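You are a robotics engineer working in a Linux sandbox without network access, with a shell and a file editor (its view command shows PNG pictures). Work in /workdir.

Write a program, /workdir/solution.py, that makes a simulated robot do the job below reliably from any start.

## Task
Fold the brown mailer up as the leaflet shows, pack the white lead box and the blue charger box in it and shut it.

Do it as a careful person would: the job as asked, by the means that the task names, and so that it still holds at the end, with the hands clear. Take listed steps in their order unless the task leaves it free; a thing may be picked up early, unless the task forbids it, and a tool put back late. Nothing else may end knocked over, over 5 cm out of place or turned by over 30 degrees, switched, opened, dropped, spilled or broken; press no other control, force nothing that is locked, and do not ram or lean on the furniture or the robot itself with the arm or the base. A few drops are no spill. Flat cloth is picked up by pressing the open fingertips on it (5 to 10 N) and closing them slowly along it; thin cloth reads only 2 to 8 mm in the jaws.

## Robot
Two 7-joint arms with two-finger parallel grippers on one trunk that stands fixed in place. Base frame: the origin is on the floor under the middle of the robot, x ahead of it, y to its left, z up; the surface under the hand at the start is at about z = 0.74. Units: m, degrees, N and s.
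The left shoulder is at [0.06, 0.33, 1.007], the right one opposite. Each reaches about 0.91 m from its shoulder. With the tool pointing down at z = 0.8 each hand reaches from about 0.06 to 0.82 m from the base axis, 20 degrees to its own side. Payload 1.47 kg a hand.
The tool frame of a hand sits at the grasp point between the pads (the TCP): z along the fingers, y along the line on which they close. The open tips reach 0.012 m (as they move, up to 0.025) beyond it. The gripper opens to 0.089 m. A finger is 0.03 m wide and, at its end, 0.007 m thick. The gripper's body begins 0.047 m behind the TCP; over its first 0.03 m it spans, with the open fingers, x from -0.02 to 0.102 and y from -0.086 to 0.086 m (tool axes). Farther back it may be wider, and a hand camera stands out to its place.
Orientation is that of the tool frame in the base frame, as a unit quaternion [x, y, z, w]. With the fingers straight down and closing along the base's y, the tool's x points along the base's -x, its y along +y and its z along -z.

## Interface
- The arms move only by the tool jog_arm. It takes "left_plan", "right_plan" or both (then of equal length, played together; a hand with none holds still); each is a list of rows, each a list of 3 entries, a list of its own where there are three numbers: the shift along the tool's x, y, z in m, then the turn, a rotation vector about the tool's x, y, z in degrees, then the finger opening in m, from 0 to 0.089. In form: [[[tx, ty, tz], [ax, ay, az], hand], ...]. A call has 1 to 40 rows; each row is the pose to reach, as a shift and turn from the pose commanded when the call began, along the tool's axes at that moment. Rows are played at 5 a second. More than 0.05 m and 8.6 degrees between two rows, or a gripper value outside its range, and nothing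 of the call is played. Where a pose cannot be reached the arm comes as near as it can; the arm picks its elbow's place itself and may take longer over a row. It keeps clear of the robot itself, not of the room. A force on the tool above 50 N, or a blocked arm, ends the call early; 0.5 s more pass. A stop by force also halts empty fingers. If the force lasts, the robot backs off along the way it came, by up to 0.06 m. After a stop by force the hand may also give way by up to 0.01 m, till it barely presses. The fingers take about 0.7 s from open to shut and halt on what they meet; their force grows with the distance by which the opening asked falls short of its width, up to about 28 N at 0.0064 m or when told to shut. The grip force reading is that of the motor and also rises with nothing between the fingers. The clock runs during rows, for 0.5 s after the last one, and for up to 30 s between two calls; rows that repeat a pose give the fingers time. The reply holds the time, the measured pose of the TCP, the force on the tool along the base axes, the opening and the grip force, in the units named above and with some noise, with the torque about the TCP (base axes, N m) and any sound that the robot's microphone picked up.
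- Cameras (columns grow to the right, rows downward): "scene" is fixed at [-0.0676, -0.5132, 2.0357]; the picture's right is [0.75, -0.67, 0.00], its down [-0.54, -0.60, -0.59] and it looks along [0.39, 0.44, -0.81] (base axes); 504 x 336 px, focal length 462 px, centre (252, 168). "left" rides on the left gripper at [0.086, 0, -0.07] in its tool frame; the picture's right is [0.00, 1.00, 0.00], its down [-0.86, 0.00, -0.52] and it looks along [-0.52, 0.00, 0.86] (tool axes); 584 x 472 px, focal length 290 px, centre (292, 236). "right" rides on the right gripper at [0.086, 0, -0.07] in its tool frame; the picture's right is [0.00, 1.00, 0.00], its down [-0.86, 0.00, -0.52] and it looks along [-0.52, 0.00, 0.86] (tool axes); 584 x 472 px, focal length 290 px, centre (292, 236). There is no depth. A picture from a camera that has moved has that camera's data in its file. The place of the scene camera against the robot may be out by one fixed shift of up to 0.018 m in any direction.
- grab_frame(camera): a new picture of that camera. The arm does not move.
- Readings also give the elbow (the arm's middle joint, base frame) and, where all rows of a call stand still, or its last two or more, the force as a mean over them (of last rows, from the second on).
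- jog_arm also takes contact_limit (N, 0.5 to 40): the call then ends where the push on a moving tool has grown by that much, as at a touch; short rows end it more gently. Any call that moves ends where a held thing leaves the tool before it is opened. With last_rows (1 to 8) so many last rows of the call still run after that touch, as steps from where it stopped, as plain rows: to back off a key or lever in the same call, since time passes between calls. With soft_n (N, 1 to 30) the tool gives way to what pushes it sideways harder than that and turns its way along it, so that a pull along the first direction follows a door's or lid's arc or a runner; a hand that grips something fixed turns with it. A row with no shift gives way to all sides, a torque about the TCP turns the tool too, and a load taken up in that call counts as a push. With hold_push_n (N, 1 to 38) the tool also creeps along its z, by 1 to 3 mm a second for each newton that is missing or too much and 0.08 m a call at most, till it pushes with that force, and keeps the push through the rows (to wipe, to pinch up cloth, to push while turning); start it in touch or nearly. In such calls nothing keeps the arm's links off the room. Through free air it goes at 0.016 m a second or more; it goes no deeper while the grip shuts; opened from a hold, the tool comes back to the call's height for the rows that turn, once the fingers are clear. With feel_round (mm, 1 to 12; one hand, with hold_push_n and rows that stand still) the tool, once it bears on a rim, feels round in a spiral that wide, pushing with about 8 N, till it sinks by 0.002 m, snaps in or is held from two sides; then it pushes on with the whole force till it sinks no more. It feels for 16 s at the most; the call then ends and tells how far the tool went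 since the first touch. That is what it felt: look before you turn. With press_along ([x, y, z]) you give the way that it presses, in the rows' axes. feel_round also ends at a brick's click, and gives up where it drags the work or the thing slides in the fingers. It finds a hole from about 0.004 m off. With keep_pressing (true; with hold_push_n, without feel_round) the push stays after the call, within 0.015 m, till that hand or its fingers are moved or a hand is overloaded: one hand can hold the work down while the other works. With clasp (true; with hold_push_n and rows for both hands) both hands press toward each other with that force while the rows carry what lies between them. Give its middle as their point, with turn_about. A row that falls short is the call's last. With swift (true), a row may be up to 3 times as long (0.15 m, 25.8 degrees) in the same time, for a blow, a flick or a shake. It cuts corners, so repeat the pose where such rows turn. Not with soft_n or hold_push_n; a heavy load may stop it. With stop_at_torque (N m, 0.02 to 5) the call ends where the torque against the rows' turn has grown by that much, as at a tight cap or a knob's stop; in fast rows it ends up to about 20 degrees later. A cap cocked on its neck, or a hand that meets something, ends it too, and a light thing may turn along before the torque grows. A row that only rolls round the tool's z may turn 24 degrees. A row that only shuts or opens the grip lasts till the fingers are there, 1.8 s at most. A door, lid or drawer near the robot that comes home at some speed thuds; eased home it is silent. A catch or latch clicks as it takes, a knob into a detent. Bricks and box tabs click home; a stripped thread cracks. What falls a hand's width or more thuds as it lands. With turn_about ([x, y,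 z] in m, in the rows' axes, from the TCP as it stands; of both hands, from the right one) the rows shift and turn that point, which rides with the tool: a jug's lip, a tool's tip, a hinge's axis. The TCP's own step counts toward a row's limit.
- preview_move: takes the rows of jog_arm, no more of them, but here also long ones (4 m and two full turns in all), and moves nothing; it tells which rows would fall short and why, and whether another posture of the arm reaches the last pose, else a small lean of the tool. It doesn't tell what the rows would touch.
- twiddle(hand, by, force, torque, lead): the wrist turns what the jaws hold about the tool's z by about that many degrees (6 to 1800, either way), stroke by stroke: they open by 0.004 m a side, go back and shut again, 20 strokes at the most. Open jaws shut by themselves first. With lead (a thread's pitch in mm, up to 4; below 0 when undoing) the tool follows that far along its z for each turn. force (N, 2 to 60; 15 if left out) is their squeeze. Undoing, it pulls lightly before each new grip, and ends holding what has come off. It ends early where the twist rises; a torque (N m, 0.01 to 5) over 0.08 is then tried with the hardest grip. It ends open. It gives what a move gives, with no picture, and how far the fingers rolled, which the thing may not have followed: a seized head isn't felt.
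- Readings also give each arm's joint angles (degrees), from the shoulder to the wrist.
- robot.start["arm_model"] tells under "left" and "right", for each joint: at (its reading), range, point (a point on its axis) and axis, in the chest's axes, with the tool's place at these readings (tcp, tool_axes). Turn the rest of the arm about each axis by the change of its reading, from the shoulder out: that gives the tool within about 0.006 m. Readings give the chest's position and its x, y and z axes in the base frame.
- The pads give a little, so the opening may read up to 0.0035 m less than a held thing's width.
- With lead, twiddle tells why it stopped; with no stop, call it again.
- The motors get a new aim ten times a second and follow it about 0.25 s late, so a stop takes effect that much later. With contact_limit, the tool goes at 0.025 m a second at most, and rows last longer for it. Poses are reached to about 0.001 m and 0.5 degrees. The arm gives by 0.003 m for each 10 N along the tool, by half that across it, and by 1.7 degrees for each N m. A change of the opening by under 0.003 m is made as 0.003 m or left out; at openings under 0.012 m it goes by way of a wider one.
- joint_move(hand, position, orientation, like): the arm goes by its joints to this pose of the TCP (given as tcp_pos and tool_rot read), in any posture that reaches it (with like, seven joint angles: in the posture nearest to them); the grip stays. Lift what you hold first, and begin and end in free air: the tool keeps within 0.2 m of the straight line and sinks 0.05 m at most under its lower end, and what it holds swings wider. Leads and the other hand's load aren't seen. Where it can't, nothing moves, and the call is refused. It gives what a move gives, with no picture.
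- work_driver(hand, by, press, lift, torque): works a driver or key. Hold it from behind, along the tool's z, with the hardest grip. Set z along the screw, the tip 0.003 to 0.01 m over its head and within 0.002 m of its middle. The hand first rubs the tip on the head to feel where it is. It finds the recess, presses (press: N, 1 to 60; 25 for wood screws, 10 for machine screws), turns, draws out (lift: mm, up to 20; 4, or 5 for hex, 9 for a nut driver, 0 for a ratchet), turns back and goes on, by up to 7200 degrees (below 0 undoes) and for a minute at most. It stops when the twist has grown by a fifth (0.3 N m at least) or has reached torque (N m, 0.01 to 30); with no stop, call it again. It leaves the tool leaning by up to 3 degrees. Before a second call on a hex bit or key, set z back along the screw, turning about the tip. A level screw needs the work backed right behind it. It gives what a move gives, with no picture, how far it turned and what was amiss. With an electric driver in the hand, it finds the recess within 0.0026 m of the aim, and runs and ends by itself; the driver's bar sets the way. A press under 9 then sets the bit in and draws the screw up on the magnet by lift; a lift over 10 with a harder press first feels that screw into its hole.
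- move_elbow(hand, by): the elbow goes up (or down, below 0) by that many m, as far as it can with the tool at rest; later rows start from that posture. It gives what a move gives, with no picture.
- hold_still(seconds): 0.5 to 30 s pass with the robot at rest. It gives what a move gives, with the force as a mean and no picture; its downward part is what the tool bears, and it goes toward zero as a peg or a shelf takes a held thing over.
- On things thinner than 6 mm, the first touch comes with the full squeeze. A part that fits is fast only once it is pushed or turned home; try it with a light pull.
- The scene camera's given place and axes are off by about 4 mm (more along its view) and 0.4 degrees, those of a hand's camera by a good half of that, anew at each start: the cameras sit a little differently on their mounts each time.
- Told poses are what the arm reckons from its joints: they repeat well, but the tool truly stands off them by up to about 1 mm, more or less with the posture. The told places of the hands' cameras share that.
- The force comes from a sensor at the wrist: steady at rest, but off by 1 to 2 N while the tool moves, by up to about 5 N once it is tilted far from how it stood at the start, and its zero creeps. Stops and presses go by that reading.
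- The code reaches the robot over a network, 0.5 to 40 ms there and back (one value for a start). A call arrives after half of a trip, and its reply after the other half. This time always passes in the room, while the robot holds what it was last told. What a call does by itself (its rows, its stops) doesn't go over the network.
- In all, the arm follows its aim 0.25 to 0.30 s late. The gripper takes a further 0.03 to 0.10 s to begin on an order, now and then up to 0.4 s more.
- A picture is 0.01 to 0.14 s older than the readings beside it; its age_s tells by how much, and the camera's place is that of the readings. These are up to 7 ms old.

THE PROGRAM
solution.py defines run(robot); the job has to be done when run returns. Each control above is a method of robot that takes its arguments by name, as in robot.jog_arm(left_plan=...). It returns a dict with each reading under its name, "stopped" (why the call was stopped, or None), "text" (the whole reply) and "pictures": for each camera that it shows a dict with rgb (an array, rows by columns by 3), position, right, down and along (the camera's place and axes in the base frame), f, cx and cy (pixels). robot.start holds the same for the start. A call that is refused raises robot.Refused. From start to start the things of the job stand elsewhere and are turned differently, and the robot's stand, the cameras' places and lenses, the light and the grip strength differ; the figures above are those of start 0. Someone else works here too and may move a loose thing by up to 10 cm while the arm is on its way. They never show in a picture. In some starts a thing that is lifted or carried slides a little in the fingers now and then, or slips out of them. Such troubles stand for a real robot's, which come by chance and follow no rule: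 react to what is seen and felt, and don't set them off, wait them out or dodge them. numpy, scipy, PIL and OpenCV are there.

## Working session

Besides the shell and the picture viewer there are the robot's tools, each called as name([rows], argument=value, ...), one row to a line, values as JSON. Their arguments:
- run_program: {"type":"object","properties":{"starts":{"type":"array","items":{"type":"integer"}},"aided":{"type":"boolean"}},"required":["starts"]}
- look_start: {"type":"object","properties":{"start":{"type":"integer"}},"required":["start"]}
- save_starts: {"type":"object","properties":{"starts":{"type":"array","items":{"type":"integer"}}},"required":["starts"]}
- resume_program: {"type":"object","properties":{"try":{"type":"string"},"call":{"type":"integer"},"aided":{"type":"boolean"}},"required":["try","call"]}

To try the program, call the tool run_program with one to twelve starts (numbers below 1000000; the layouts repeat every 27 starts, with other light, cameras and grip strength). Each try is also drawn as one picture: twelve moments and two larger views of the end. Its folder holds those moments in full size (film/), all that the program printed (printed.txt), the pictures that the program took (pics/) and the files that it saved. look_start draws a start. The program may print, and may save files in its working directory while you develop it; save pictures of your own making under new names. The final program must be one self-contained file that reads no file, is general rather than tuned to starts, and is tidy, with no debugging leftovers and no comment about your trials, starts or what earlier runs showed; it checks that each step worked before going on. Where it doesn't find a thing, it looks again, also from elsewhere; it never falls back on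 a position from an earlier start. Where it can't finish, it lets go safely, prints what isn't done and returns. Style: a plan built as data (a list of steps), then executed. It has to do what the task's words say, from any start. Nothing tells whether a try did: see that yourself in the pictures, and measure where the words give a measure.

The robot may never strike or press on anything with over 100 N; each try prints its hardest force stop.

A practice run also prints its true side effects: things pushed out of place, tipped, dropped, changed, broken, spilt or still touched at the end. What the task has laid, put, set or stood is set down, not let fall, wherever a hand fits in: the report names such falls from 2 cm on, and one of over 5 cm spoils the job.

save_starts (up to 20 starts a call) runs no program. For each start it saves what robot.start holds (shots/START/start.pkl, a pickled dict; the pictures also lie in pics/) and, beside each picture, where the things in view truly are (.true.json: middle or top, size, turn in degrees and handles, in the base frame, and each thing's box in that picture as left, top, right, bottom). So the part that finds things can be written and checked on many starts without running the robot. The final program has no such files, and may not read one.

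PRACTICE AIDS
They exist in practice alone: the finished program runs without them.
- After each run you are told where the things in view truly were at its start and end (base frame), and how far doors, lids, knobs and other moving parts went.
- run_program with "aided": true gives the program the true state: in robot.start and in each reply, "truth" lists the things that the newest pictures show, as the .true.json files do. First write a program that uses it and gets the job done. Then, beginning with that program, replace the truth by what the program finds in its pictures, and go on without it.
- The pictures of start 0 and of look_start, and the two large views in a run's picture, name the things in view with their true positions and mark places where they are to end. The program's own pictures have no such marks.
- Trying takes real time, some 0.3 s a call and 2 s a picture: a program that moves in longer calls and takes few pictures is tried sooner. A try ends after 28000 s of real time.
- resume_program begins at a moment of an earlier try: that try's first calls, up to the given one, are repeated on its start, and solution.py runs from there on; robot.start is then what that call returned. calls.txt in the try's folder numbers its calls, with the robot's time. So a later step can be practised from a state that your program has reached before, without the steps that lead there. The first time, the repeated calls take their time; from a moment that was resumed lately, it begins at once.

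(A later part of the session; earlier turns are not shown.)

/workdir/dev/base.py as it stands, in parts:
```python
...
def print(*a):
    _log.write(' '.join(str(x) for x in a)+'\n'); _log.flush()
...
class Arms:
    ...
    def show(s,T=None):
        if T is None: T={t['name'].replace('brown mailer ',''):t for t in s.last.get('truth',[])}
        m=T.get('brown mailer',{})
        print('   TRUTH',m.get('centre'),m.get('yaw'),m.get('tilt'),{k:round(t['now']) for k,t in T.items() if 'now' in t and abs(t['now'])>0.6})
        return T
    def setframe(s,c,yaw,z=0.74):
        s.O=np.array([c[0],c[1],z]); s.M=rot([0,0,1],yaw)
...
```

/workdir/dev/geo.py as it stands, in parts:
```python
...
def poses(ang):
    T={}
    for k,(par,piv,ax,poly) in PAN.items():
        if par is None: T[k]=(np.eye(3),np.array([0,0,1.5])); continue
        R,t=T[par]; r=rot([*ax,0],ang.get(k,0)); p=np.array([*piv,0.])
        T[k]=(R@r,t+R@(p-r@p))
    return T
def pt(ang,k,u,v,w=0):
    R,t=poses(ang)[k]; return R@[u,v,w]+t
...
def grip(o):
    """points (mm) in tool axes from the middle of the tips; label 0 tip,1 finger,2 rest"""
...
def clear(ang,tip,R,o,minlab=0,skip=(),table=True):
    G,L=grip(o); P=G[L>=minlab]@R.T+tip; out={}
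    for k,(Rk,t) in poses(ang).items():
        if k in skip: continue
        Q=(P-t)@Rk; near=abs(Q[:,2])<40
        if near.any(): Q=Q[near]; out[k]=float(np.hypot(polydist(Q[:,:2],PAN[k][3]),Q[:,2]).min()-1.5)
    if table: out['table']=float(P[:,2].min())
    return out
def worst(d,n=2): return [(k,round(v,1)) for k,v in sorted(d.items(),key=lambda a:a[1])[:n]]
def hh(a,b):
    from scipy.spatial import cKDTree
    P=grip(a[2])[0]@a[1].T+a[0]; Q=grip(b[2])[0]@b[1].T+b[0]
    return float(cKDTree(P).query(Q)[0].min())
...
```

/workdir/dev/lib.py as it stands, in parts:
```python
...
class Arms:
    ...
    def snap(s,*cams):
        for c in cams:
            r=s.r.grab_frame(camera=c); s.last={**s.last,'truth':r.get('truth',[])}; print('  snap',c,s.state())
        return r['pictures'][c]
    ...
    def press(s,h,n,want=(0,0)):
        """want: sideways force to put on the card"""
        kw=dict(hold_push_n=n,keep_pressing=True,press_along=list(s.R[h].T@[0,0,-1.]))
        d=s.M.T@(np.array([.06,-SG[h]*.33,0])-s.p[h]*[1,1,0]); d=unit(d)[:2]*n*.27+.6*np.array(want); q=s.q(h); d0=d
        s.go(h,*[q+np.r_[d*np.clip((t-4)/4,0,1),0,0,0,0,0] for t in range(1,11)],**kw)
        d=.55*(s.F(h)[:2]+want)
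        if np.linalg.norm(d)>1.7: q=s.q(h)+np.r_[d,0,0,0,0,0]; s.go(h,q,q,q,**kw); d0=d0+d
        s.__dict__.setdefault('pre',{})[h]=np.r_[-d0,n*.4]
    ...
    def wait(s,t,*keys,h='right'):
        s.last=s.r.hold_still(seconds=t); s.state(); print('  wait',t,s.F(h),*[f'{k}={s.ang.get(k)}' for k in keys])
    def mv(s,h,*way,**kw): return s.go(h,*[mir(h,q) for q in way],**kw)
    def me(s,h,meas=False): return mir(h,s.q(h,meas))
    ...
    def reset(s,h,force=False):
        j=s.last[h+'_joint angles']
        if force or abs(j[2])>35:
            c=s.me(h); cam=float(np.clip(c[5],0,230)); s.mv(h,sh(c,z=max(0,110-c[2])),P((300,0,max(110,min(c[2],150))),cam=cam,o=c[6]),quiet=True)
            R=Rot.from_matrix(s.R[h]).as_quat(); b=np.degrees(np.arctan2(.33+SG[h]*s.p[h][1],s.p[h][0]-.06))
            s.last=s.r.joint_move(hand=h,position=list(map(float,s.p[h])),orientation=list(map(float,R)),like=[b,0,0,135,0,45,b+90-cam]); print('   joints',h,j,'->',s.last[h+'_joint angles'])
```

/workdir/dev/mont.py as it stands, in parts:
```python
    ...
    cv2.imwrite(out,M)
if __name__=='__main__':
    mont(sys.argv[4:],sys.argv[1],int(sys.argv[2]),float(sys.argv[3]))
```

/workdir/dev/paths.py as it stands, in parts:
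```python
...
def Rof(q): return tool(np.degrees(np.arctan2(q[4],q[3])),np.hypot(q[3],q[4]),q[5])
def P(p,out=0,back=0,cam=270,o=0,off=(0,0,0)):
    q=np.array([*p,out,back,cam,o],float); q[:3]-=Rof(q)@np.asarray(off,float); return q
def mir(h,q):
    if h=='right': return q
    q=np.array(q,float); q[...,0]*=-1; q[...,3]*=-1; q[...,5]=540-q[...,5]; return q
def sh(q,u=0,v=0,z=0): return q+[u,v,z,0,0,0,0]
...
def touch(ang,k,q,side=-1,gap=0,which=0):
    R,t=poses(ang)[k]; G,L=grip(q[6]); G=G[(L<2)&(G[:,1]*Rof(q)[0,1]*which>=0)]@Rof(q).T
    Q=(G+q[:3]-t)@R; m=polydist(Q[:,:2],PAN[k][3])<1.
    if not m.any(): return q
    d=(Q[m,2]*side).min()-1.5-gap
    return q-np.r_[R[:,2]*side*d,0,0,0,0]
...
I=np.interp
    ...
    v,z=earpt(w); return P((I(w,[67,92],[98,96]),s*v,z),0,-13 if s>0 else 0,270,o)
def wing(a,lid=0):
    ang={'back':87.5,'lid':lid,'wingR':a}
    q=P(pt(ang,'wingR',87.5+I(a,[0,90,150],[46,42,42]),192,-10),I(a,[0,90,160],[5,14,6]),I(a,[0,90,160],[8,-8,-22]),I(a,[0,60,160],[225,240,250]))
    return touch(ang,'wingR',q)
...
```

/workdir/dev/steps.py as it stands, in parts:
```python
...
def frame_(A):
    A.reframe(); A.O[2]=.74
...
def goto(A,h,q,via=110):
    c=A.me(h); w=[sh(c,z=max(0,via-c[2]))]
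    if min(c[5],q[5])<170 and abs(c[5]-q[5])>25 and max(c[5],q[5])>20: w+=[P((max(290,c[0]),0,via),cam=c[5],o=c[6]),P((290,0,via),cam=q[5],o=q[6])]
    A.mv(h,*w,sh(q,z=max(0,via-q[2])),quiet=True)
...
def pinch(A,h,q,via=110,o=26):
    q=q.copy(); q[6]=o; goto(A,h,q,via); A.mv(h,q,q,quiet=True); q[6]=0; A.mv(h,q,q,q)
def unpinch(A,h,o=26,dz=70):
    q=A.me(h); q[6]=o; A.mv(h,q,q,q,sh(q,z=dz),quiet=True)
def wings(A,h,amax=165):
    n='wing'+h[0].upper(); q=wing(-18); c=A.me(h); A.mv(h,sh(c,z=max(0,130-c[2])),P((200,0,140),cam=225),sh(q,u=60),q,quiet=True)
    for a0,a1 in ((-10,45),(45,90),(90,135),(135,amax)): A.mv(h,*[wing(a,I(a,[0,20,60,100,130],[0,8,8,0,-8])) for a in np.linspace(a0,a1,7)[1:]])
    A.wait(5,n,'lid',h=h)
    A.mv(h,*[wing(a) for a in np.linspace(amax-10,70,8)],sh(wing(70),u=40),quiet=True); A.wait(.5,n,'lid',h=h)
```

```bash
cd /workdir/dev; cat >> steps.py <<'E'
WALL=P((94,0,45),0,-13,270)
E
cat > ex.py <<'E'
from steps import *
def run(robot):
    A=Arms(robot); A.snap('scene'); A.o['right']=0; A.setframe([.424,.016],-89)
    unpinch(A,'right',34,90); frame_(A)
    pinch(A,'left',WALL,130,34); frame_(A)
    wings(A,'right'); A.snap('scene')
E
tail -2 ../runs/053_start0/calls.txt
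```

```text
241 541.1 s jog_arm
242 541.2 s grab_frame
```

resume_program(try="053_start0", call=242, aided=true)

```text
start 0: the program ran to its end; ended at 568 s after 14 calls; force stops 0; side effects: mailer left side is still touched; mailer left inner is still touched; picture: runs/054_start0/film.png
truly, at the start (base frame, m): brown mailer middle [0.494, 0.072, 0.741], turned -79.0 degrees; white lead box middle [0.563, 0.469, 0.749], turned 119.0 degrees; brown mailer inside top [0.498, 0.073, 0.743], turned -79.0 degrees; blue charger box middle [0.595, -0.254, 0.751], turned 138.0 degrees; brown mailer left inner wall middle [0.455, 0.27, 0.741], turned to 0.0 degrees (shut 90.0, open 0.0); brown mailer left wall top middle [0.461, 0.236, 0.741], turned to 0.0 degrees (shut 90.0, open 0.0); brown mailer left outer wall middle [0.468, 0.2, 0.741], turned to -0.0 degrees (shut 90.0, open 0.0); brown mailer left back ear middle [0.559, 0.208, 0.741], turned to 0.0 degrees (shut 90.0, open 0.0); brown mailer left front ear middle [0.382, 0.173, 0.741], turned to -0.0 degrees (shut 90.0, open 0.0); brown mailer left lid wing middle [0.651, 0.216, 0.741], turned to 0.0 degrees (shut 90.0, open 0.0); brown mailer back wall middle [0.584, 0.09, 0.741], turned to -0.0 degrees (shut 90.0, open 0.0); brown mailer front wall middle [0.404, 0.054, 0.741], turned to 0.0 degrees (shut 90.0, open 0.0); brown mailer lid middle [0.672, 0.107, 0.741], turned to -0.0 degrees (shut 90.0, open 0.0); brown mailer tuck flap middle [0.756, 0.124, 0.741], turned to -0.0 degrees (shut 90.0, open 0.0); brown mailer right back ear middle [0.606, -0.03, 0.741], turned to 0.0 degrees (shut 90.0, open 0.0); brown mailer right outer wall middle [0.519, -0.057, 0.741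], turned to -0.0 degrees (shut 90.0, open 0.0)
truly, at the end (base frame, m): brown mailer middle [0.428, 0.012, 0.742], turned -88.0 degrees; white lead box middle [0.563, 0.469, 0.749], turned 119.0 degrees; brown mailer inside top [0.432, 0.012, 0.744], turned -88.0 degrees; blue charger box middle [0.595, -0.254, 0.751], turned 138.0 degrees; brown mailer left wall top middle [0.423, 0.107, 0.808], turned to 88.1 degrees (shut 90.0, open 0.0); brown mailer left inner wall middle [0.424, 0.104, 0.776], turned to 92.3 degrees (shut 90.0, open 0.0); brown mailer left outer wall middle [0.424, 0.111, 0.775], turned to 89.6 degrees (shut 90.0, open 0.0); brown mailer left front ear middle [0.391, 0.106, 0.773], turned to 89.5 degrees (shut 90.0, open 0.0); brown mailer left back ear middle [0.456, 0.108, 0.774], turned to 89.5 degrees (shut 90.0, open 0.0); brown mailer right lid wing middle [0.461, -0.086, 0.864], turned to 59.3 degrees (shut 90.0, open 0.0); brown mailer left lid wing middle [0.474, 0.125, 0.866], turned to 0.0 degrees (shut 90.0, open 0.0); brown mailer front wall middle [0.368, 0.01, 0.774], turned to 89.3 degrees (shut 90.0, open 0.0); brown mailer right wall top middle [0.43, -0.083, 0.807], turned to 90.1 degrees (shut 90.0, open 0.0); brown mailer back wall middle [0.486, 0.014, 0.776], turned to 90.9 degrees (shut 90.0, open 0.0); brown mailer lid middle [0.478, 0.014, 0.866], turned to 4.2 degrees (shut 90.0, open 0.0); brown mailer right outer wall middle [0.431, -0.086, 0.775], turned to 89.6 degrees (shut 90.0, open 0.0)
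truly, parts that move: brown mailer left inner wall turns from 90 (shut) to 0 (open) degrees: 0 at the start, -0.9 to 103.8 on the way, 92.3 at the end; brown mailer left wall top turns from 90 (shut) to 0 (open) degrees: 0 at the start, -1.1 to 88.7 on the way, 88.1 at the end; brown mailer left outer wall turns from 90 (shut) to 0 (open) degrees: -0 at the start, -7.6 to 90.4 on the way, 89.6 at the end; brown mailer left back ear turns from 90 (shut) to 0 (open) degrees: 0 at the start, 0 to 90 on the way, 89.5 at the end; brown mailer left front ear turns from 90 (shut) to 0 (open) degrees: -0 at the start, -0 to 90 on the way, 89.5 at the end; brown mailer left lid wing turns from 90 (shut) to 0 (open) degrees: 0 at the start, 0 to 0 on the way, 0 at the end; brown mailer back wall turns from 90 (shut) to 0 (open) degrees: -0 at the start, -0 to 91.2 on the way, 90.9 at the end; brown mailer front wall turns from 90 (shut) to 0 (open) degrees: 0 at the start, 0 to 89.3 on the way, 89.3 at the end
```

```bash
cd /workdir; dev/L | cut -c1-220
```

```text
/workdir/runs/054_start0/
  snap scene topR=91 innerR=89 outerR=90 topL=88 outerL=90 innerL=91 fearL=90 bearL=90 front=89 back=89 lid=2 MOVED [-16. 425.] 2 tilt3
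frame [0.426, 0.013, 0.741] -88.0
t548  l[-93.7   0.1  45.3] e[0.3 0.1 0.3] F[-0.4  0.5 -0.3] o10 j[34, 3, -1, -127]   
frame [0.426, 0.012, 0.742] -88.0
t553  r[131.   36.7 132.1] e[ 0.3  0.5 -0.2] F[1.2 2.1 0.2] o0 j[44, 0, -21, -132] |l F[-1. -2.  1.]   wingR=21 back=91 lid=12 MOVED [-1. -2.] -1 tilt1
t555  r[105.4  21.  133.8] e[ 1.7  0.5 -1. ] F[3.5 1.6 0.2] o0 j[46, -6, -18, -136] |l F[-3. -1.  0.]   wingR=73 MOVED [-1.  1.] 0 tilt2
t557  r[ 72.1  43.  154.1] e[ 6.1  5.9 13.9] F[20.9 -1.5 19.8] o0 j[46, -6, -13, -124] |l F[-17.  -1.   2.]   wingR=92 MOVED [-3.  7.] 3 tilt10
t558  r[ 59.7  59.3 160.4] e[ 9.   9.6 22.5] F[30.1 -3.1 33.6] o0 j[45, -4, -11, -114] |l F[-17.  -1.   1.]   wingR=103 lid=14 MOVED [-3. 12.] 6 tilt14
  wait 5 [26.6 -0.5 30.4] wingR=102.9 lid=14.5
  wait 0.5 [-0.  -0.4  0.3] wingR=59.3 lid=4.2
  snap scene  MOVED [0. 2.] 0 tilt1
```

```bash
cd /workdir; ls runs/054_start0/film runs/054_start0/pics | head -50
```

```text
runs/054_start0/film:
00_443s.png
01_468s.png
02_468s.png
03_495s.png
04_526s.png
05_526s.png
06_541s.png
07_541s.png
08_541s.png
09_567s.png
10_567s.png
11_568s.png

runs/054_start0/pics:
288_scene.json
288_scene.png
289_scene.json
289_scene.png
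302_scene.json
302_scene.png
```

View /workdir/runs/054_start0/film.png

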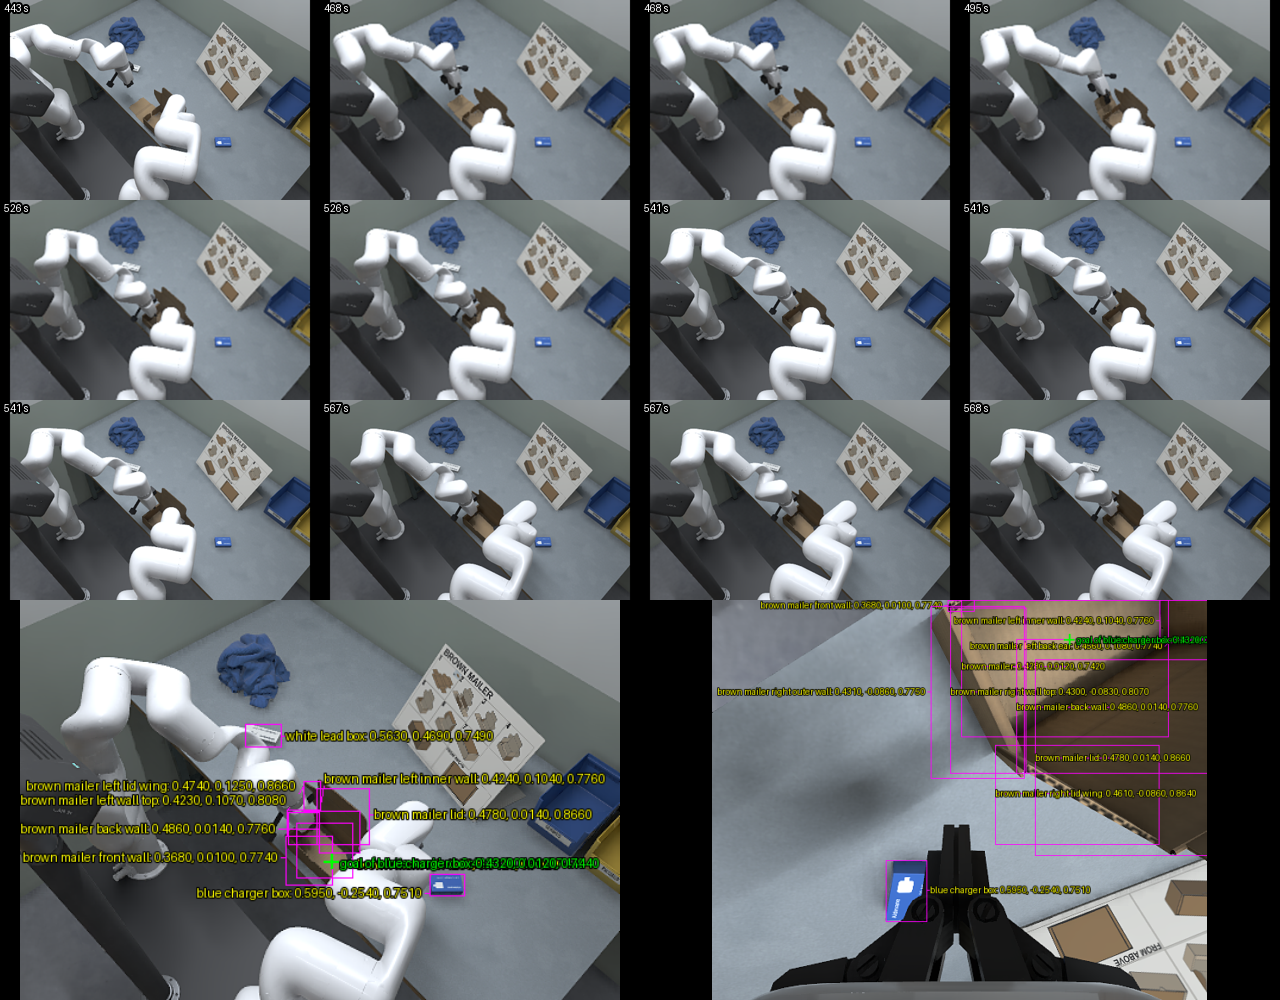

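```bash
cd /workdir/dev; cat > t1.py <<'E'
from paths import *
np.set_printoptions(precision=1,suppress=True,linewidth=200)
B={'front':89,'back':90,'fearR':90,'bearR':90,'fearL':90,'bearL':90,'lid':0,'outerR':90,'topR':90,'innerR':90,'outerL':90,'topL':90,'innerL':90}
def H(q): return (q[:3],Rof(q),q[6])
def rep(n,ang,q,o=None): print(n,q,worst(clear({**B,**ang},*H(q)),4),o is not None and round(hh(H(q),H(mir('left',o)))))
if __name__=='__main__':
  for a in (45,90,110,135,160):
    for lid in (0,12): rep((a,lid),{'wingR':a,'lid':lid},wing(a,I(a,[0,20,60,100,130],[0,8,8,0,-8])))
E
python3 t1.py
```

```text
(45, 0) [130.7  36.3 132.3   9.5   0.  236.2   0. ] [('wingR', -1.5), ('tuck', 10.5), ('lid', 16.3), ('outerR', 68.8)] False
(45, 12) [130.7  36.3 132.3   9.5   0.  236.2   0. ] [('wingR', 7.8), ('tuck', 15.3), ('lid', 24.4), ('outerR', 68.8)] False
(90, 0) [103.7  20.4 134.8  14.   -8.  243.    0. ] [('wingR', -0.0), ('tuck', 9.7), ('lid', 24.5), ('outerR', 64.6)] False
(90, 12) [103.7  20.4 134.8  14.   -8.  243.    0. ] [('tuck', -1.1), ('wingR', 0.0), ('lid', 13.1), ('outerR', 64.6)] False
(110, 0) [ 83.6  24.9 138.1  11.7 -12.  245.    0. ] [('wingR', -1.4), ('tuck', 8.6), ('lid', 16.7), ('innerR', 67.0)] False
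(110, 12) [ 83.6  24.9 138.1  11.7 -12.  245.    0. ] [('tuck', -1.5), ('wingR', -1.4), ('lid', -1.0), ('innerR', 67.0)] False
(135, 0) [ 66.   37.1 140.2   8.9 -17.  247.5   0. ] [('wingR', -1.5), ('tuck', 4.5), ('lid', 5.0), ('innerR', 71.6)] False
(135, 12) [ 66.   37.1 140.2   8.9 -17.  247.5   0. ] [('tuck', -1.5), ('wingR', -1.5), ('lid', -1.5), ('innerR', 71.6)] False
(160, 0) [ 52.9  46.9 138.4   6.  -22.  250.    0. ] [('lid', -1.5), ('wingR', -1.5), ('tuck', 2.6), ('back', 70.2)] False
(160, 12) [ 52.9  46.9 138.4   6.  -22.  250.    0. ] [('lid', -1.5), ('tuck', -1.5), ('wingR', -1.5), ('back', 70.2)] False
```

```bash
cd /workdir/dev; python3 - <<'E'
s=open('paths.py').read()
a=s.index('def wing(a'); b=s.index('FPINCH')
s=s[:a]+'''def wing(a,lid=None):
    if lid is None: lid=I(a,[0,20,60,100,130],[0,7,7,0,-8])
    ang={'back':89,'lid':lid,'wingR':a}
    q=P(pt(ang,'wingR',87.5+I(a,[0,90,150],[46,42,44]),190,-10),I(a,[0,60,100,160],[15,25,25,8]),I(a,[0,45,90,160],[6,-8,-26,-42]),I(a,[0,60,160],[225,235,255]))
    return touch(ang,'wingR',q)
'''+s[b:]
open('paths.py','w').write(s)
s=open('steps.py').read()
s=s.replace("wing(a,I(a,[0,20,60,100,130],[0,8,8,0,-8]))","wing(a)")
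open('steps.py','w').write(s)
E
python3 - <<'E'
import sys; sys.path.insert(0,'/workdir/dev')
from t1 import *
for a in (-18,0,45,90,110,135,165):
    for lid in (-8,14): rep((a,lid),{'wingR':max(a,0),'lid':lid},wing(a),P((94,0,45),0,-13,270))
E
```

```text
(-18, -8) [125.2  94.  131.9  15.    6.  225.    0. ] [('wingR', 3.7), ('lid', 28.2), ('tuck', 28.8), ('outerR', 72.2)] 147
(-18, 14) [125.2  94.  131.9  15.    6.  225.    0. ] [('tuck', 19.3), ('wingR', 34.3), ('lid', 46.5), ('outerR', 72.2)] 147
(0, -8) [133.5  81.1 132.1  15.    6.  225.    0. ] [('wingR', -1.3), ('lid', 30.0), ('tuck', 31.7), ('outerR', 72.6)] 149
(0, 14) [133.5  81.1 132.1  15.    6.  225.    0. ] [('tuck', 18.3), ('wingR', 21.8), ('lid', 43.7), ('outerR', 72.6)] 149
(45, -8) [130.2  33.8 130.1  22.5  -8.  232.5   0. ] [('wingR', -1.5), ('tuck', 39.3), ('lid', 40.2), ('outerR', 67.0)] 151
(45, 14) [130.2  33.8 130.1  22.5  -8.  232.5   0. ] [('wingR', 8.0), ('tuck', 27.7), ('lid', 29.6), ('outerR', 67.0)] 151
(90, -8) [101.3  17.3 131.9  25.  -26.  241.    0. ] [('wingR', 1.7), ('lid', 39.0), ('outerR', 57.5), ('innerR', 57.9)] 135
(90, 14) [101.3  17.3 131.9  25.  -26.  241.    0. ] [('wingR', 0.0), ('tuck', 9.5), ('lid', 17.2), ('outerR', 57.5)] 135
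(110, -8) [ 81.5  21.2 135.1  22.2 -30.6 245.    0. ] [('wingR', 1.8), ('lid', 32.7), ('tuck', 52.1), ('innerR', 60.1)] 110
(110, 14) [ 81.5  21.2 135.1  22.2 -30.6 245.    0. ] [('wingR', -1.4), ('tuck', 0.5), ('lid', 2.9), ('innerR', 60.1)] 110
(135, -8) [ 63.1  33.9 137.5  15.1 -36.3 250.    0. ] [('wingR', -1.2), ('lid', 21.8), ('tuck', 38.2), ('innerR', 65.8)] 82
(135, 14) [ 63.1  33.9 137.5  15.1 -36.3 250.    0. ] [('wingR', -1.5), ('lid', -1.5), ('tuck', -1.4), ('innerR', 65.8)] 82
(165, -8) [ 48.   48.4 135.2   8.  -42.  255.    0. ] [('wingR', -1.4), ('lid', 8.4), ('tuck', 30.2), ('back', 61.1)] 58
(165, 14) [ 48.   48.4 135.2   8.  -42.  255.    0. ] [('lid', -1.5), ('wingR', -1.5), ('tuck', -1.4), ('back', 61.1)] 58
```

```bash
cd /workdir/dev; sed -i 's/I(a,\[0,45,90,160\],\[6,-8,-26,-42\]),I(a,\[0,60,160\],\[225,235,255\])/I(a,[0,45,90,160],[6,-10,-32,-42]),I(a,[0,100,160],[225,230,250])/' paths.py
python3 - <<'E'
import sys; sys.path.insert(0,'/workdir/dev')
from t1 import *
for a in (90,110,135):
    for lid in (14,): rep((a,lid),{'wingR':max(a,0),'lid':lid},wing(a),P((94,0,45),0,-13,270))
E
```

```text
(90, 14) [102.9  17.3 131.9  25.  -32.  229.5   0. ] [('wingR', 0.0), ('tuck', 16.2), ('lid', 20.9), ('outerR', 57.7)] 124
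(110, 14) [ 83.7  20.5 135.2  22.2 -34.9 233.3   0. ] [('wingR', -1.5), ('lid', 4.6), ('tuck', 7.0), ('innerR', 60.8)] 106
(135, 14) [ 61.8  35.2 137.3  15.1 -38.4 241.7   0. ] [('tuck', -1.5), ('wingR', -1.4), ('lid', -1.4), ('innerR', 67.4)] 82
```

resume_program(try="053_start0", call=242, aided=true)

```text
start 0: the program ran to its end; ended at 568 s after 14 calls; force stops 0; side effects: mailer left side is still touched; mailer left inner is still touched; picture: runs/055_start0/film.png
truly, at the start (base frame, m): brown mailer middle [0.494, 0.072, 0.741], turned -79.0 degrees; white lead box middle [0.563, 0.469, 0.749], turned 119.0 degrees; brown mailer inside top [0.498, 0.073, 0.743], turned -79.0 degrees; blue charger box middle [0.595, -0.254, 0.751], turned 138.0 degrees; brown mailer left inner wall middle [0.455, 0.27, 0.741], turned to 0.0 degrees (shut 90.0, open 0.0); brown mailer left wall top middle [0.461, 0.236, 0.741], turned to 0.0 degrees (shut 90.0, open 0.0); brown mailer left outer wall middle [0.468, 0.2, 0.741], turned to -0.0 degrees (shut 90.0, open 0.0); brown mailer left back ear middle [0.559, 0.208, 0.741], turned to 0.0 degrees (shut 90.0, open 0.0); brown mailer left front ear middle [0.382, 0.173, 0.741], turned to -0.0 degrees (shut 90.0, open 0.0); brown mailer left lid wing middle [0.651, 0.216, 0.741], turned to 0.0 degrees (shut 90.0, open 0.0); brown mailer back wall middle [0.584, 0.09, 0.741], turned to -0.0 degrees (shut 90.0, open 0.0); brown mailer front wall middle [0.404, 0.054, 0.741], turned to 0.0 degrees (shut 90.0, open 0.0); brown mailer lid middle [0.672, 0.107, 0.741], turned to -0.0 degrees (shut 90.0, open 0.0); brown mailer tuck flap middle [0.756, 0.124, 0.741], turned to -0.0 degrees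 (shut 90.0, open 0.0); brown mailer right back ear middle [0.606, -0.03, 0.741], turned to 0.0 degrees (shut 90.0, open 0.0); brown mailer right outer wall middle [0.519, -0.057, 0.741], turned to -0.0 degrees (shut 90.0, open 0.0)
truly, at the end (base frame, m): brown mailer middle [0.427, 0.013, 0.742], turned -88.0 degrees; white lead box middle [0.563, 0.469, 0.749], turned 119.0 degrees; brown mailer inside top [0.431, 0.013, 0.743], turned -88.0 degrees; blue charger box middle [0.595, -0.254, 0.751], turned 138.0 degrees; brown mailer left wall top middle [0.423, 0.107, 0.807], turned to 88.0 degrees (shut 90.0, open 0.0); brown mailer left inner wall middle [0.423, 0.104, 0.775], turned to 92.4 degrees (shut 90.0, open 0.0); brown mailer left outer wall middle [0.423, 0.111, 0.775], turned to 89.7 degrees (shut 90.0, open 0.0); brown mailer left front ear middle [0.39, 0.106, 0.773], turned to 89.5 degrees (shut 90.0, open 0.0); brown mailer left lid wing middle [0.482, 0.126, 0.865], turned to 0.0 degrees (shut 90.0, open 0.0); brown mailer right lid wing middle [0.466, -0.07, 0.865], turned to 96.8 degrees (shut 90.0, open 0.0); brown mailer right wall top middle [0.43, -0.083, 0.807], turned to 90.1 degrees (shut 90.0, open 0.0); brown mailer front wall middle [0.367, 0.01, 0.774], turned to 89.4 degrees (shut 90.0, open 0.0); brown mailer back wall middle [0.486, 0.015, 0.774], turned to 89.1 degrees (shut 90.0, open 0.0); brown mailer lid middle [0.487, 0.015, 0.864], turned to 0.6 degrees (shut 90.0, open 0.0); brown mailer right outer wall middle [0.431, -0.086, 0.774], turned to 89.6 degrees (shut 90.0, open 0.0); brown mailer right inner wall middle [0.43, -0.079, 0.775], turned to 89.3 degrees (shut 90.0, open 0.0)
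truly, parts that move: brown mailer left inner wall turns from 90 (shut) to 0 (open) degrees: 0 at the start, 0 to 92.4 on the way, 92.4 at the end; brown mailer left wall top turns from 90 (shut) to 0 (open) degrees: 0 at the start, 0 to 88.3 on the way, 88 at the end; brown mailer left outer wall turns from 90 (shut) to 0 (open) degrees: -0 at the start, -0 to 90.4 on the way, 89.7 at the end; brown mailer left back ear turns from 90 (shut) to 0 (open) degrees: 0 at the start, 0 to 0 on the way, 0 at the end; brown mailer left front ear turns from 90 (shut) to 0 (open) degrees: -0 at the start, -0 to 90 on the way, 89.5 at the end; brown mailer left lid wing turns from 90 (shut) to 0 (open) degrees: 0 at the start, 0 to 0 on the way, 0 at the end; brown mailer back wall turns from 90 (shut) to 0 (open) degrees: -0 at the start, -0 to 91.2 on the way, 89.1 at the end; brown mailer front wall turns from 90 (shut) to 0 (open) degrees: 0 at the start, 0 to 89.4 on the way, 89.4 at the end
```

```bash
cd /workdir; dev/L | cut -c1-220
```

```text
/workdir/runs/055_start0/
  snap scene topR=91 innerR=89 outerR=90 topL=88 fearR=90 bearR=90 outerL=90 innerL=91 fearL=90 front=89 MOVED [-16. 425.] 2 tilt3
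frame [0.426, 0.013, 0.741] -88.0
t548  l[-93.7   0.3  44.6] e[ 0.3  0.3 -0.4] F[-0.2  0.4 -0.2] o10 j[34, 3, -1, -125]   back=89 lid=2
frame [0.426, 0.012, 0.742] -88.0
t553  r[131.3  34.  129.7] e[ 1.2  0.4 -0.4] F[1.4 2.  0.8] o0 j[42, -7, -19, -143]   wingR=26 back=91 lid=12 MOVED [-1. -2.] -1 tilt0
t555  r[104.3  17.4 131.2] e[ 1.4  0.1 -0.8] F[ 2.  -0.2  0.9] o0 j[108, -22, -63, -176] |l F[-2. -0. -0.]   wingR=82 lid=10 MOVED [-2.  0.] 0 tilt0
t557  r[ 62.9  34.6 136. ] e[ 1.1 -0.6 -1.2] F[ 2.9 -1.7  0.5] o0 j[112, 3, -59, -176] |l F[-3.  2. -0.]   wingR=138 lid=-1 MOVED [-1.  2.] 1 tilt1
t558  r[ 48.7  48.1 134.7] e[ 0.8 -0.5 -0.4] F[ 1.2 -1.9 -0.1] o0 j[128, 27, -76, -164] |l F[-1.  2. -0.]   wingR=165 lid=-4 back=88 MOVED [-1.  2.] 1 tilt1
  wait 5 [ 0.6 -2.  -0.3] wingR=165.2 lid=-3.5
  wait 0.5 [-0.  -0.8  0.4] wingR=96.8 lid=0.6
  snap scene 
```

```bash
cd /workdir/dev; sed -i 's/I(a,\[0,100,160\],\[225,230,250\])/I(a,[0,30,90,160],[225,222,205,222])/' paths.py
cat >> paths.py <<'E'

WALL=P((94,-25,45),0,-18,270)
RIM=P((104,10,66),28,0,0)
DONE={'front':89,'back':89.5,'wingR':92,'wingL':92,**{k+s:90 for k in ('fear','bear','outer','top','inner') for s in 'LR'}}
def tuck(l,t,r=48,u=0):
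    ang={**DONE,'lid':l,'tuck':t}; f=l+t
    q=P(pt(ang,'tuck',u,238.5+r,-1.5),8,I(f,[0,60,110,165],[18,8,-5,-18]),225)
    G,L=grip(0); G=G[L<1]@Rof(q).T; n=poses(ang)['tuck'][0][:,2]; d=G@n; w=np.exp((d-d.max())/.7)
    q[:3]-=(G*w[:,None]).sum(0)/w.sum(); return q
E
sed -i '/^WALL=/d' steps.py
python3 - <<'E'
import sys; sys.path.insert(0,'/workdir/dev')
from t1 import *
for a in (-18,0,45,90,110,135,165):
    rep(a,{'wingR':max(a,0),'lid':10 if 0<a<120 else -4},wing(a),WALL)
rep('wall',{'wingR':97,'lid':12},WALL+[0,0,0,0,0,0,34])
for l in (0,30,60,88): rep('rim',{**DONE,'lid':l,'wingR':90},RIM)
for l,t in ((-5,0),(0,0),(30,0),(60,0),(88,0),(86,50),(80,78),(70,92),(55,103),(55,114),(68,100)): rep((l,t),{**DONE,'lid':l,'tuck':t},tuck(l,t),RIM)
E
```

```text
-18 [125.2  94.  131.9  15.    6.  225.    0. ] [('wingR', 9.8), ('tuck', 20.3), ('lid', 31.6), ('outerR', 72.2)] 169
0 [133.5  81.1 132.1  15.    6.  225.    0. ] [('wingR', -0.9), ('lid', 31.6), ('tuck', 33.1), ('outerR', 72.6)] 169
45 [130.6  34.1 130.1  22.5 -10.  217.8   0. ] [('wingR', 4.2), ('lid', 30.1), ('tuck', 32.1), ('outerR', 67.0)] 144
90 [103.8  17.3 131.9  25.  -32.  205.    0. ] [('wingR', -0.0), ('tuck', 25.5), ('lid', 26.9), ('outerR', 60.0)] 103
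110 [ 86.4  19.5 135.2  22.2 -34.9 209.9   0. ] [('wingR', -1.5), ('tuck', 12.8), ('lid', 15.9), ('outerR', 62.4)] 80
135 [ 63.3  33.7 137.5  15.1 -38.4 215.9   0. ] [('wingR', -1.5), ('lid', 17.7), ('tuck', 33.2), ('innerR', 68.7)] 44
165 [ 47.3  50.9 134.8   8.  -42.  222.    0. ] [('wingR', -1.5), ('lid', 0.9), ('tuck', 22.2), ('back', 61.7)] 19
wall [ 94. -25.  45.   0. -18. 270.  34.] [('wingR', 8.3), ('front', 10.3), ('outerR', 11.5), ('topR', 11.5)] False
rim [104.  10.  66.  28.   0.   0.   0.] [('topR', 0.4), ('outerR', 0.4), ('innerR', 3.7), ('wingR', 7.9)] False
rim [104.  10.  66.  28.   0.   0.   0.] [('topR', 0.4), ('outerR', 0.4), ('wingR', 1.8), ('innerR', 3.7)] False
rim [104.  10.  66.  28.   0.   0.   0.] [('topR', 0.4), ('outerR', 0.4), ('wingR', 1.8), ('innerR', 3.7)] False
rim [104.  10.  66.  28.   0.   0.   0.] [('topR', 0.4), ('outerR', 0.4), ('innerR', 3.7), ('lid', 4.0)] False
(-5, 0) [  5.7  89.9 221.    8.   18.  225.    0. ] [('tuck', -0.6), ('lid', 42.3), ('wingR', 109.1), ('back', 154.0)] 117
(0, 0) [  5.8  75.9 222.6   8.   18.  225.    0. ] [('tuck', -0.9), ('lid', 41.5), ('wingR', 109.8), ('back', 152.8)] 111
(30, 0) [  5.9  -5.7 204.3   8.   13.  225.    0. ] [('tuck', -0.5), ('lid', 33.0), ('wingR', 107.5), ('wingL', 160.7)] 96
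(60, 0) [  5.1 -68.1 147.4   8.    8.  225.    0. ] [('tuck', -0.9), ('lid', 22.9), ('front', 76.5), ('wingR', 97.3)] 81
(88, 0) [  -7.4 -107.5   75.5    8.     0.7  225.     0. ] [('tuck', -1.0), ('front', 32.0), ('lid', 34.6), ('table', 73.3)] 87
(86, 50) [  -7.  -103.5   39.9    8.   -11.1  225.     0. ] [('tuck', -0.7), ('front', 25.3), ('lid', 33.2), ('table', 37.9)] 96
(80, 78) [ -6.8 -87.3  39.7   8.  -16.3 225.    0. ] [('tuck', -0.5), ('front', 10.5), ('lid', 23.1), ('table', 36.4)] 91
(70, 92) [ -6.8 -78.8  57.5   8.  -17.3 225.    0. ] [('tuck', -0.5), ('front', 3.0), ('lid', 20.6), ('table', 53.9)] 84
(55, 103) [ -6.8 -67.8  85.6   8.  -16.3 225.    0. ] [('tuck', -0.5), ('front', 17.3), ('lid', 23.1), ('wingR', 71.3)] 82
(55, 114) [ -6.8 -59.1  82.    8.  -18.  225.    0. ] [('tuck', -0.5), ('front', 12.4), ('lid', 15.3), ('wingR', 65.5)] 80
(68, 100) [ -6.8 -72.5  59.4   8.  -18.  225.    0. ] [('front', -1.3), ('tuck', -0.5), ('lid', 16.2), ('table', 55.7)] 82
```

```bash
cd /workdir/dev; sed -i 's/\[225,222,205,222\]/[225,222,205,235]/' paths.py
python3 - <<'E'
s=open('paths.py').read()
a=s.index('def tuck(')
s=s[:a]+'''def tuck(l,t,r=44,u=0):
    ang={**DONE,'lid':l,'tuck':t}; f=l+t
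    return touch(ang,'tuck',P(pt(ang,'tuck',u,238.5+r,-1.5),0,I(f,[0,60,110,165],[18,8,-5,-18]),270))
'''
open('paths.py','w').write(s)
E
cat >> steps.py <<'E'
def rim(A,h,n=20):
    goto(A,h,sh(RIM,u=15),130); A.mv(h,sh(RIM,z=10),quiet=True); A.mv(h,sh(RIM,z=-6),step=2,contact_limit=2.5); A.press(h,n); frame_(A)
def line(f,*pts,d=4):
    out=[]
    for a,b in zip(pts,pts[1:]):
        a,b=np.array(a,float),np.array(b,float); n=int(np.ceil(abs(b-a).max()/d)); out+=[f(*(a+(b-a)*k/n)) for k in range(1,n+1)]
    return out
E
cat > ex.py <<'E'
from steps import *
def run(robot):
    A=Arms(robot); A.snap('scene'); A.o['right']=0; A.setframe([.424,.016],-89)
    unpinch(A,'right',34,90); frame_(A)
    pinch(A,'left',WALL,130,34); frame_(A)
    wings(A,'right',160); unpinch(A,'left',34,90); A.mv('right',P((150,-30,140),cam=230)); A.reset('right')
    pinch(A,'right',WALL,130,34); frame_(A)
    wings(A,'left',160); unpinch(A,'right',34,90); A.mv('left',P((150,-30,140),cam=230)); A.reset('left'); A.snap('scene')
    rim(A,'left'); h='right'
    q=tuck(-6,0); A.mv(h,P((180,0,270),cam=230),sh(q,u=150,v=15,z=20),sh(q,v=15),q)
    for l0,l1 in ((-6,10),(10,25),(25,55),(55,87)): A.mv(h,*line(tuck,(l0,0),(l1,0),d=3))
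    A.wait(2,'lid','tuck','wingL','wingR')
    for a,b in (((87,0),(87,35)),((87,35),(85,58)),((85,58),(80,76)),((80,76),(70,90)),((70,90),(54,102)),((54,102),(54,114)),((54,114),(60,107)),((60,107),(66,102))): A.mv(h,*line(tuck,a,b,d=3))
    A.wait(3,'lid','tuck'); q=A.me(h); A.mv(h,sh(q,v=-20,z=8),sh(q,v=-20,z=80)); A.wait(1,'lid','tuck'); A.snap('scene'); A.show()
E
```

```text
(no output)
```

resume_program(try="053_start0", call=242, aided=true)

```text
start 0: the program ran to its end; ended at 659 s after 53 calls; force stops 0; side effects: mailer left side is still touched; mailer left roll is still touched; picture: runs/056_start0/film.png
truly, at the start (base frame, m): brown mailer middle [0.494, 0.072, 0.741], turned -79.0 degrees; white lead box middle [0.563, 0.469, 0.749], turned 119.0 degrees; brown mailer inside top [0.498, 0.073, 0.743], turned -79.0 degrees; blue charger box middle [0.595, -0.254, 0.751], turned 138.0 degrees; brown mailer left inner wall middle [0.455, 0.27, 0.741], turned to 0.0 degrees (shut 90.0, open 0.0); brown mailer left wall top middle [0.461, 0.236, 0.741], turned to 0.0 degrees (shut 90.0, open 0.0); brown mailer left outer wall middle [0.468, 0.2, 0.741], turned to -0.0 degrees (shut 90.0, open 0.0); brown mailer left back ear middle [0.559, 0.208, 0.741], turned to 0.0 degrees (shut 90.0, open 0.0); brown mailer left front ear middle [0.382, 0.173, 0.741], turned to -0.0 degrees (shut 90.0, open 0.0); brown mailer left lid wing middle [0.651, 0.216, 0.741], turned to 0.0 degrees (shut 90.0, open 0.0); brown mailer back wall middle [0.584, 0.09, 0.741], turned to -0.0 degrees (shut 90.0, open 0.0); brown mailer front wall middle [0.404, 0.054, 0.741], turned to 0.0 degrees (shut 90.0, open 0.0); brown mailer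 lid middle [0.672, 0.107, 0.741], turned to -0.0 degrees (shut 90.0, open 0.0); brown mailer tuck flap middle [0.756, 0.124, 0.741], turned to -0.0 degrees (shut 90.0, open 0.0); brown mailer right back ear middle [0.606, -0.03, 0.741], turned to 0.0 degrees (shut 90.0, open 0.0); brown mailer right outer wall middle [0.519, -0.057, 0.741], turned to -0.0 degrees (shut 90.0, open 0.0)
truly, at the end (base frame, m): brown mailer middle [0.432, 0.014, 0.741], turned -87.0 degrees; white lead box middle [0.563, 0.469, 0.749], turned 119.0 degrees; brown mailer inside top [0.436, 0.014, 0.743], turned -87.0 degrees; blue charger box middle [0.595, -0.254, 0.751], turned 138.0 degrees; brown mailer left wall top middle [0.427, 0.108, 0.807], turned to 87.5 degrees (shut 90.0, open 0.0); brown mailer left lid wing middle [0.424, 0.101, 0.82], turned to 89.2 degrees (shut 90.0, open 0.0); brown mailer tuck flap middle [0.368, 0.01, 0.88], turned to 19.0 degrees (shut 90.0, open 0.0); brown mailer left outer wall middle [0.427, 0.112, 0.774], turned to 90.1 degrees (shut 90.0, open 0.0); brown mailer left inner wall middle [0.427, 0.105, 0.775], turned to 91.9 degrees (shut 90.0, open 0.0); brown mailer left front ear middle [0.395, 0.107, 0.772], turned to 89.7 degrees (shut 90.0, open 0.0); brown mailer lid middle [0.443, 0.014, 0.839], turned to 54.2 degrees (shut 90.0, open 0.0); brown mailer back wall middle [0.491, 0.017, 0.774], turned to 91.0 degrees (shut 90.0, open 0.0); brown mailer front wall middle [0.374, 0.01, 0.774], turned to 90.6 degrees (shut 90.0, open 0.0); brown mailer right lid wing middle [0.434, -0.074, 0.82], turned to 89.9 degrees (shut 90.0, open 0.0); brown mailer right wall top middle [0.438, -0.081, 0.807], turned to 89.0 degrees (shut 90.0, open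 0.0); brown mailer right inner wall middle [0.438, -0.078, 0.775], turned to 90.3 degrees (shut 90.0, open 0.0)
truly, parts that move: brown mailer left inner wall turns from 90 (shut) to 0 (open) degrees: 0 at the start, 0 to 92.5 on the way, 91.9 at the end; brown mailer left wall top turns from 90 (shut) to 0 (open) degrees: 0 at the start, 0 to 88 on the way, 87.5 at the end; brown mailer left outer wall turns from 90 (shut) to 0 (open) degrees: -0 at the start, -0 to 90.4 on the way, 90.1 at the end; brown mailer left back ear turns from 90 (shut) to 0 (open) degrees: 0 at the start, 0 to 0 on the way, 0 at the end; brown mailer left front ear turns from 90 (shut) to 0 (open) degrees: -0 at the start, -0 to 90 on the way, 89.7 at the end; brown mailer left lid wing turns from 90 (shut) to 0 (open) degrees: 0 at the start, 0 to 151 on the way, 89.2 at the end; brown mailer back wall turns from 90 (shut) to 0 (open) degrees: -0 at the start, -0 to 91.2 on the way, 91 at the end; brown mailer front wall turns from 90 (shut) to 0 (open) degrees: 0 at the start, 0 to 91.2 on the way, 90.6 at the end
```

```bash
cd /workdir; dev/L | cut -c1-220
```

```text
/workdir/runs/056_start0/
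  snap scene topR=91 innerR=89 outerR=90 topL=88 fearR=90 bearR=90 outerL=90 innerL=91 fearL=90 front=89 MOVED [-16. 425.] 2 tilt3
frame [0.426, 0.013, 0.741] -88.0
t548  l[-93.2 -25.4  44.7] e[ 0.8 -0.4 -0.3] F[-0.2  0.5 -0.5] o10 j[30, -1, 5, -108]   lid=2
frame [0.426, 0.012, 0.742] -88.0
t553  r[131.4  34.4 129.8] e[ 0.8  0.2 -0.3] F[1.5 1.5 0.6] o0 j[42, -7, -19, -135] |l F[-1. -2.  0.]   wingR=27 lid=12 MOVED [-0. -2.] -1 tilt0
t555  r[104.5  16.1 131.1] e[ 0.7 -1.2 -0.8] F[1.9 0.3 0.6] o0 j[104, -21, -61, -146] |l F[-4. -3.  6.]   wingR=82
t557  r[ 61.7  33.6 137.1] e[-0.5 -1.1 -0.2] F[ 1.4 -1.6  0.4] o0 j[107, 2, -53, -160]   wingR=140 lid=1 MOVED [-1.  2.] 1 tilt1
t558  r[ 49.7  45.2 135. ] e[ 0.3 -1.7 -0.4] F[ 1.2 -2.1 -0.7] o0 j[130, 31, -77, -163] |l F[-1.  2. -0.]   wingR=153 lid=-4 MOVED [-1.  2.] 1 tilt1
  wait 5 [ 1.4 -1.9 -0.2] wingR=153.4 lid=-4.3
  wait 0.5 [ 0.1 -0.9  0.3] wingR=90.0 lid=-4.3
t572  r[149.9 -29.8 139.4] e[-0.1  0.2 -0.6] F[-0.1 -0.1  0.1] o0 j[32, -10, -3, -112]   lid=-0
t576  r[ 94.2 -25.   45.4] e[0.2 0.  0.4] F[-0.  -0.2  0.1] o10 j[32, 2, 4, -112]    MOVED [-1.  2.] 0 tilt0
frame [0.428, 0.013, 0.742] -88.0
t581  l[-131.9   34.   130.1] e[-1.2 -0.2 -0. ] F[-1.5  2.7  0. ] o0 j[29, -10, -9, -134] |r F[ 1. -2. -0.]   wingL=30 lid=10 MOVED [-0. -2.] 1 tilt0
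t583  l[-105.2   16.9  131. ] e[-1.5 -0.4 -1. ] F[-2.3  1.9  0.2] o0 j[90, -20, -49, -140] |r F[ 2. -1.  0.]   wingL=82 MOVED [-0. -1.] 0 tilt1
t585  l[-63.   33.6 136.2] e[-0.7 -1.1 -1.1] F[-2.1  0.1  0.2] o0 j[89, 0, -36, -164]   wingL=139 lid=-0 MOVED [0. 1.] -1 tilt1
t587  l[-50.5  46.5 134.9] e[-1.1 -0.3 -0.6] F[-1.3 -0.9 -1.1] o0 j[134, 34, -82, -160]   wingL=151 lid=-7 MOVED [0. 2.] -1 tilt1
  wait 5 [-1.  -0.8 -1.1] wingL=151.0 lid=-6.7
  wait 0.5 [-0.3  0.5 -0.3] wingL=89.3 lid=-6.7
t601  l[-149.9  -30.3  140.2] e[ 0.1 -0.3  0.2] F[-0.3  0.3 -0.2] o0 j[120, 64, -110, -158]   topR=89 lid=-1
   joints left [120.2, 64.3, -109.5, 137.0, 58.7, 83.6, -157.6] -> [3.6, -16.9, -0.6, 145.2, -0.4, 51.8, -135.0]
  snap scene 
t618  l[-104.6    9.9   64.4] e[-0.6 -0.1  4.4] F[-0.5  0.7  0.4] o0 j[-11, 3, 31, 70] touch  
t621  l[-106.5   10.6   63.7] e[ 0.8  5.4 -0.7] F[ 0.2  0.5 20.2] o0 j[-11, 3, 31, 67]    MOVED [0. 0.] 0 tilt1
frame [0.428, 0.013, 0.744] -88.0
t625  r[ -0.3  92.9 221.5] e[-0.3 -0.8 -0.7] F[-0.1  0.4  0. ] o0 j[32, 39, 0, -149] |l F[ 0.  0. 20.]    MOVED [0. 0.] 0 tilt2
t627  r[  0.4  48.4 225.9] e[0.4 0.3 0.6] F[-0.3  0.8  0.1] o0 j[36, 26, -2, -148] |l F[ 0.  0. 20.]   lid=8 back=91 MOVED [0. 0.] 0 tilt1
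t628  r[ -0.6   6.2 215.9] e[-0.6  0.5 -0.3] F[0.3 1.7 0.7] o0 j[39, 17, -1, -146] |l F[-0.  0. 20.]   tuck=4 lid=22 MOVED [0. 0.] 0 tilt1
t631  r[ -0.4 -65.  165.3] e[-0.4  0.2  0.3] F[0.1 0.6 0.9] o0 j[43, 5, 2, -140] |l F[ 0.  1. 20.]   lid=52 MOVED [0. 0.] 0 tilt1
t634  r[ -0.  -99.3  77.2] e[-0.  -0.1 -0.5] F[0.1 0.5 1.3] o0 j[46, 5, 6, -131] |l F[ 1.  1. 20.]   lid=84
  wait 2 [-0.5 -0.1  0.9] lid=84.4 tuck=3.5 wingL=89.2 wingR=89.9
t640  r[ -0.2 -97.6  59.9] e[-0.2 -0.7  3.7] F[ 2.5 -3.5  9.8] o0 j[48, 4, 5, -117] |l F[ 0.  0. 20.]   tuck=18 lid=88
t642  r[  0.  -93.5  50.9] e[ 0.  -2.8  2.2] F[ 1.8 -6.9  7.4] o0 j[50, 5, 4, -108] |l F[ 0.  1. 20.]   tuck=40 front=91
t644  r[  0.5 -88.4  51.6] e[ 0.5 -4.7 -0.6] F[ 1.7 -8.1  4.1] o0 j[50, 5, 4, -103] |l F[-1.  2. 19.]    MOVED [-1.  4.] 1 tilt0
t646  r[  0.3 -76.7  69.2] e[ 0.3 -0.3 -0.4] F[-0.1 -0.2  0.5] o0 j[50, 3, 3, -104] |l F[-1. -0. 20.]   tuck=20 lid=85 MOVED [-1.  4.] 1 tilt0
t648  r[  0.1 -63.1  99.4] e[ 0.1 -0.1 -0.3] F[-0.2 -0.6  0.6] o0 j[49, 0, 3, -112] |l F[-1. -0. 20.]   lid=74 MOVED [-1.  4.] 1 tilt0
t649  r[  0.1 -57.1  93.9] e[ 0.1 -0.5 -0.6] F[ 0.3 -0.5  0.6] o0 j[48, 1, 3, -107] |l F[-1. -0. 20.]   lid=77 MOVED [-1.  4.] 1 tilt0
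t651  r[ -0.2 -62.9  85.3] e[-0.2  0.9  0.5] F[-0.4 -1.1  0.7] o0 j[49, 2, 4, -105] |l F[-1. -0. 20.]   lid=80 MOVED [-1.  4.] 1 tilt0
t652  r[ -0.2 -67.6  74.1] e[-0.2  1.2  0.3] F[-0.6 -0.6  1.1] o0 j[49, 3, 4, -103] |l F[-1. -0. 21.]   lid=84 MOVED [-1.  4.] 1 tilt0
  wait 3 [ 0.1 -0.8  0.8] lid=84.0 tuck=20.3
t657  r[ -0.3 -88.1 153.9] e[-0.3  0.7  0.1] F[-0.  -0.3  0.3] o0 j[51, -9, 6, -111] |l F[-1.  0. 20.]   lid=54 MOVED [-1.  4.] 1 tilt0
  wait 1 [-0.  -0.6 -0.1] lid=54.2 tuck=19.0
  snap scene  MOVED [-1.  4.] 1 tilt0
   ANG topR=89 innerR=90 outerR=90 topL=88 fearR=90 bearR=90 wingL=89 outerL=90 innerL=92 fearL=90 wingR=90 front=91 lid=54 tuck=19 back=91
```

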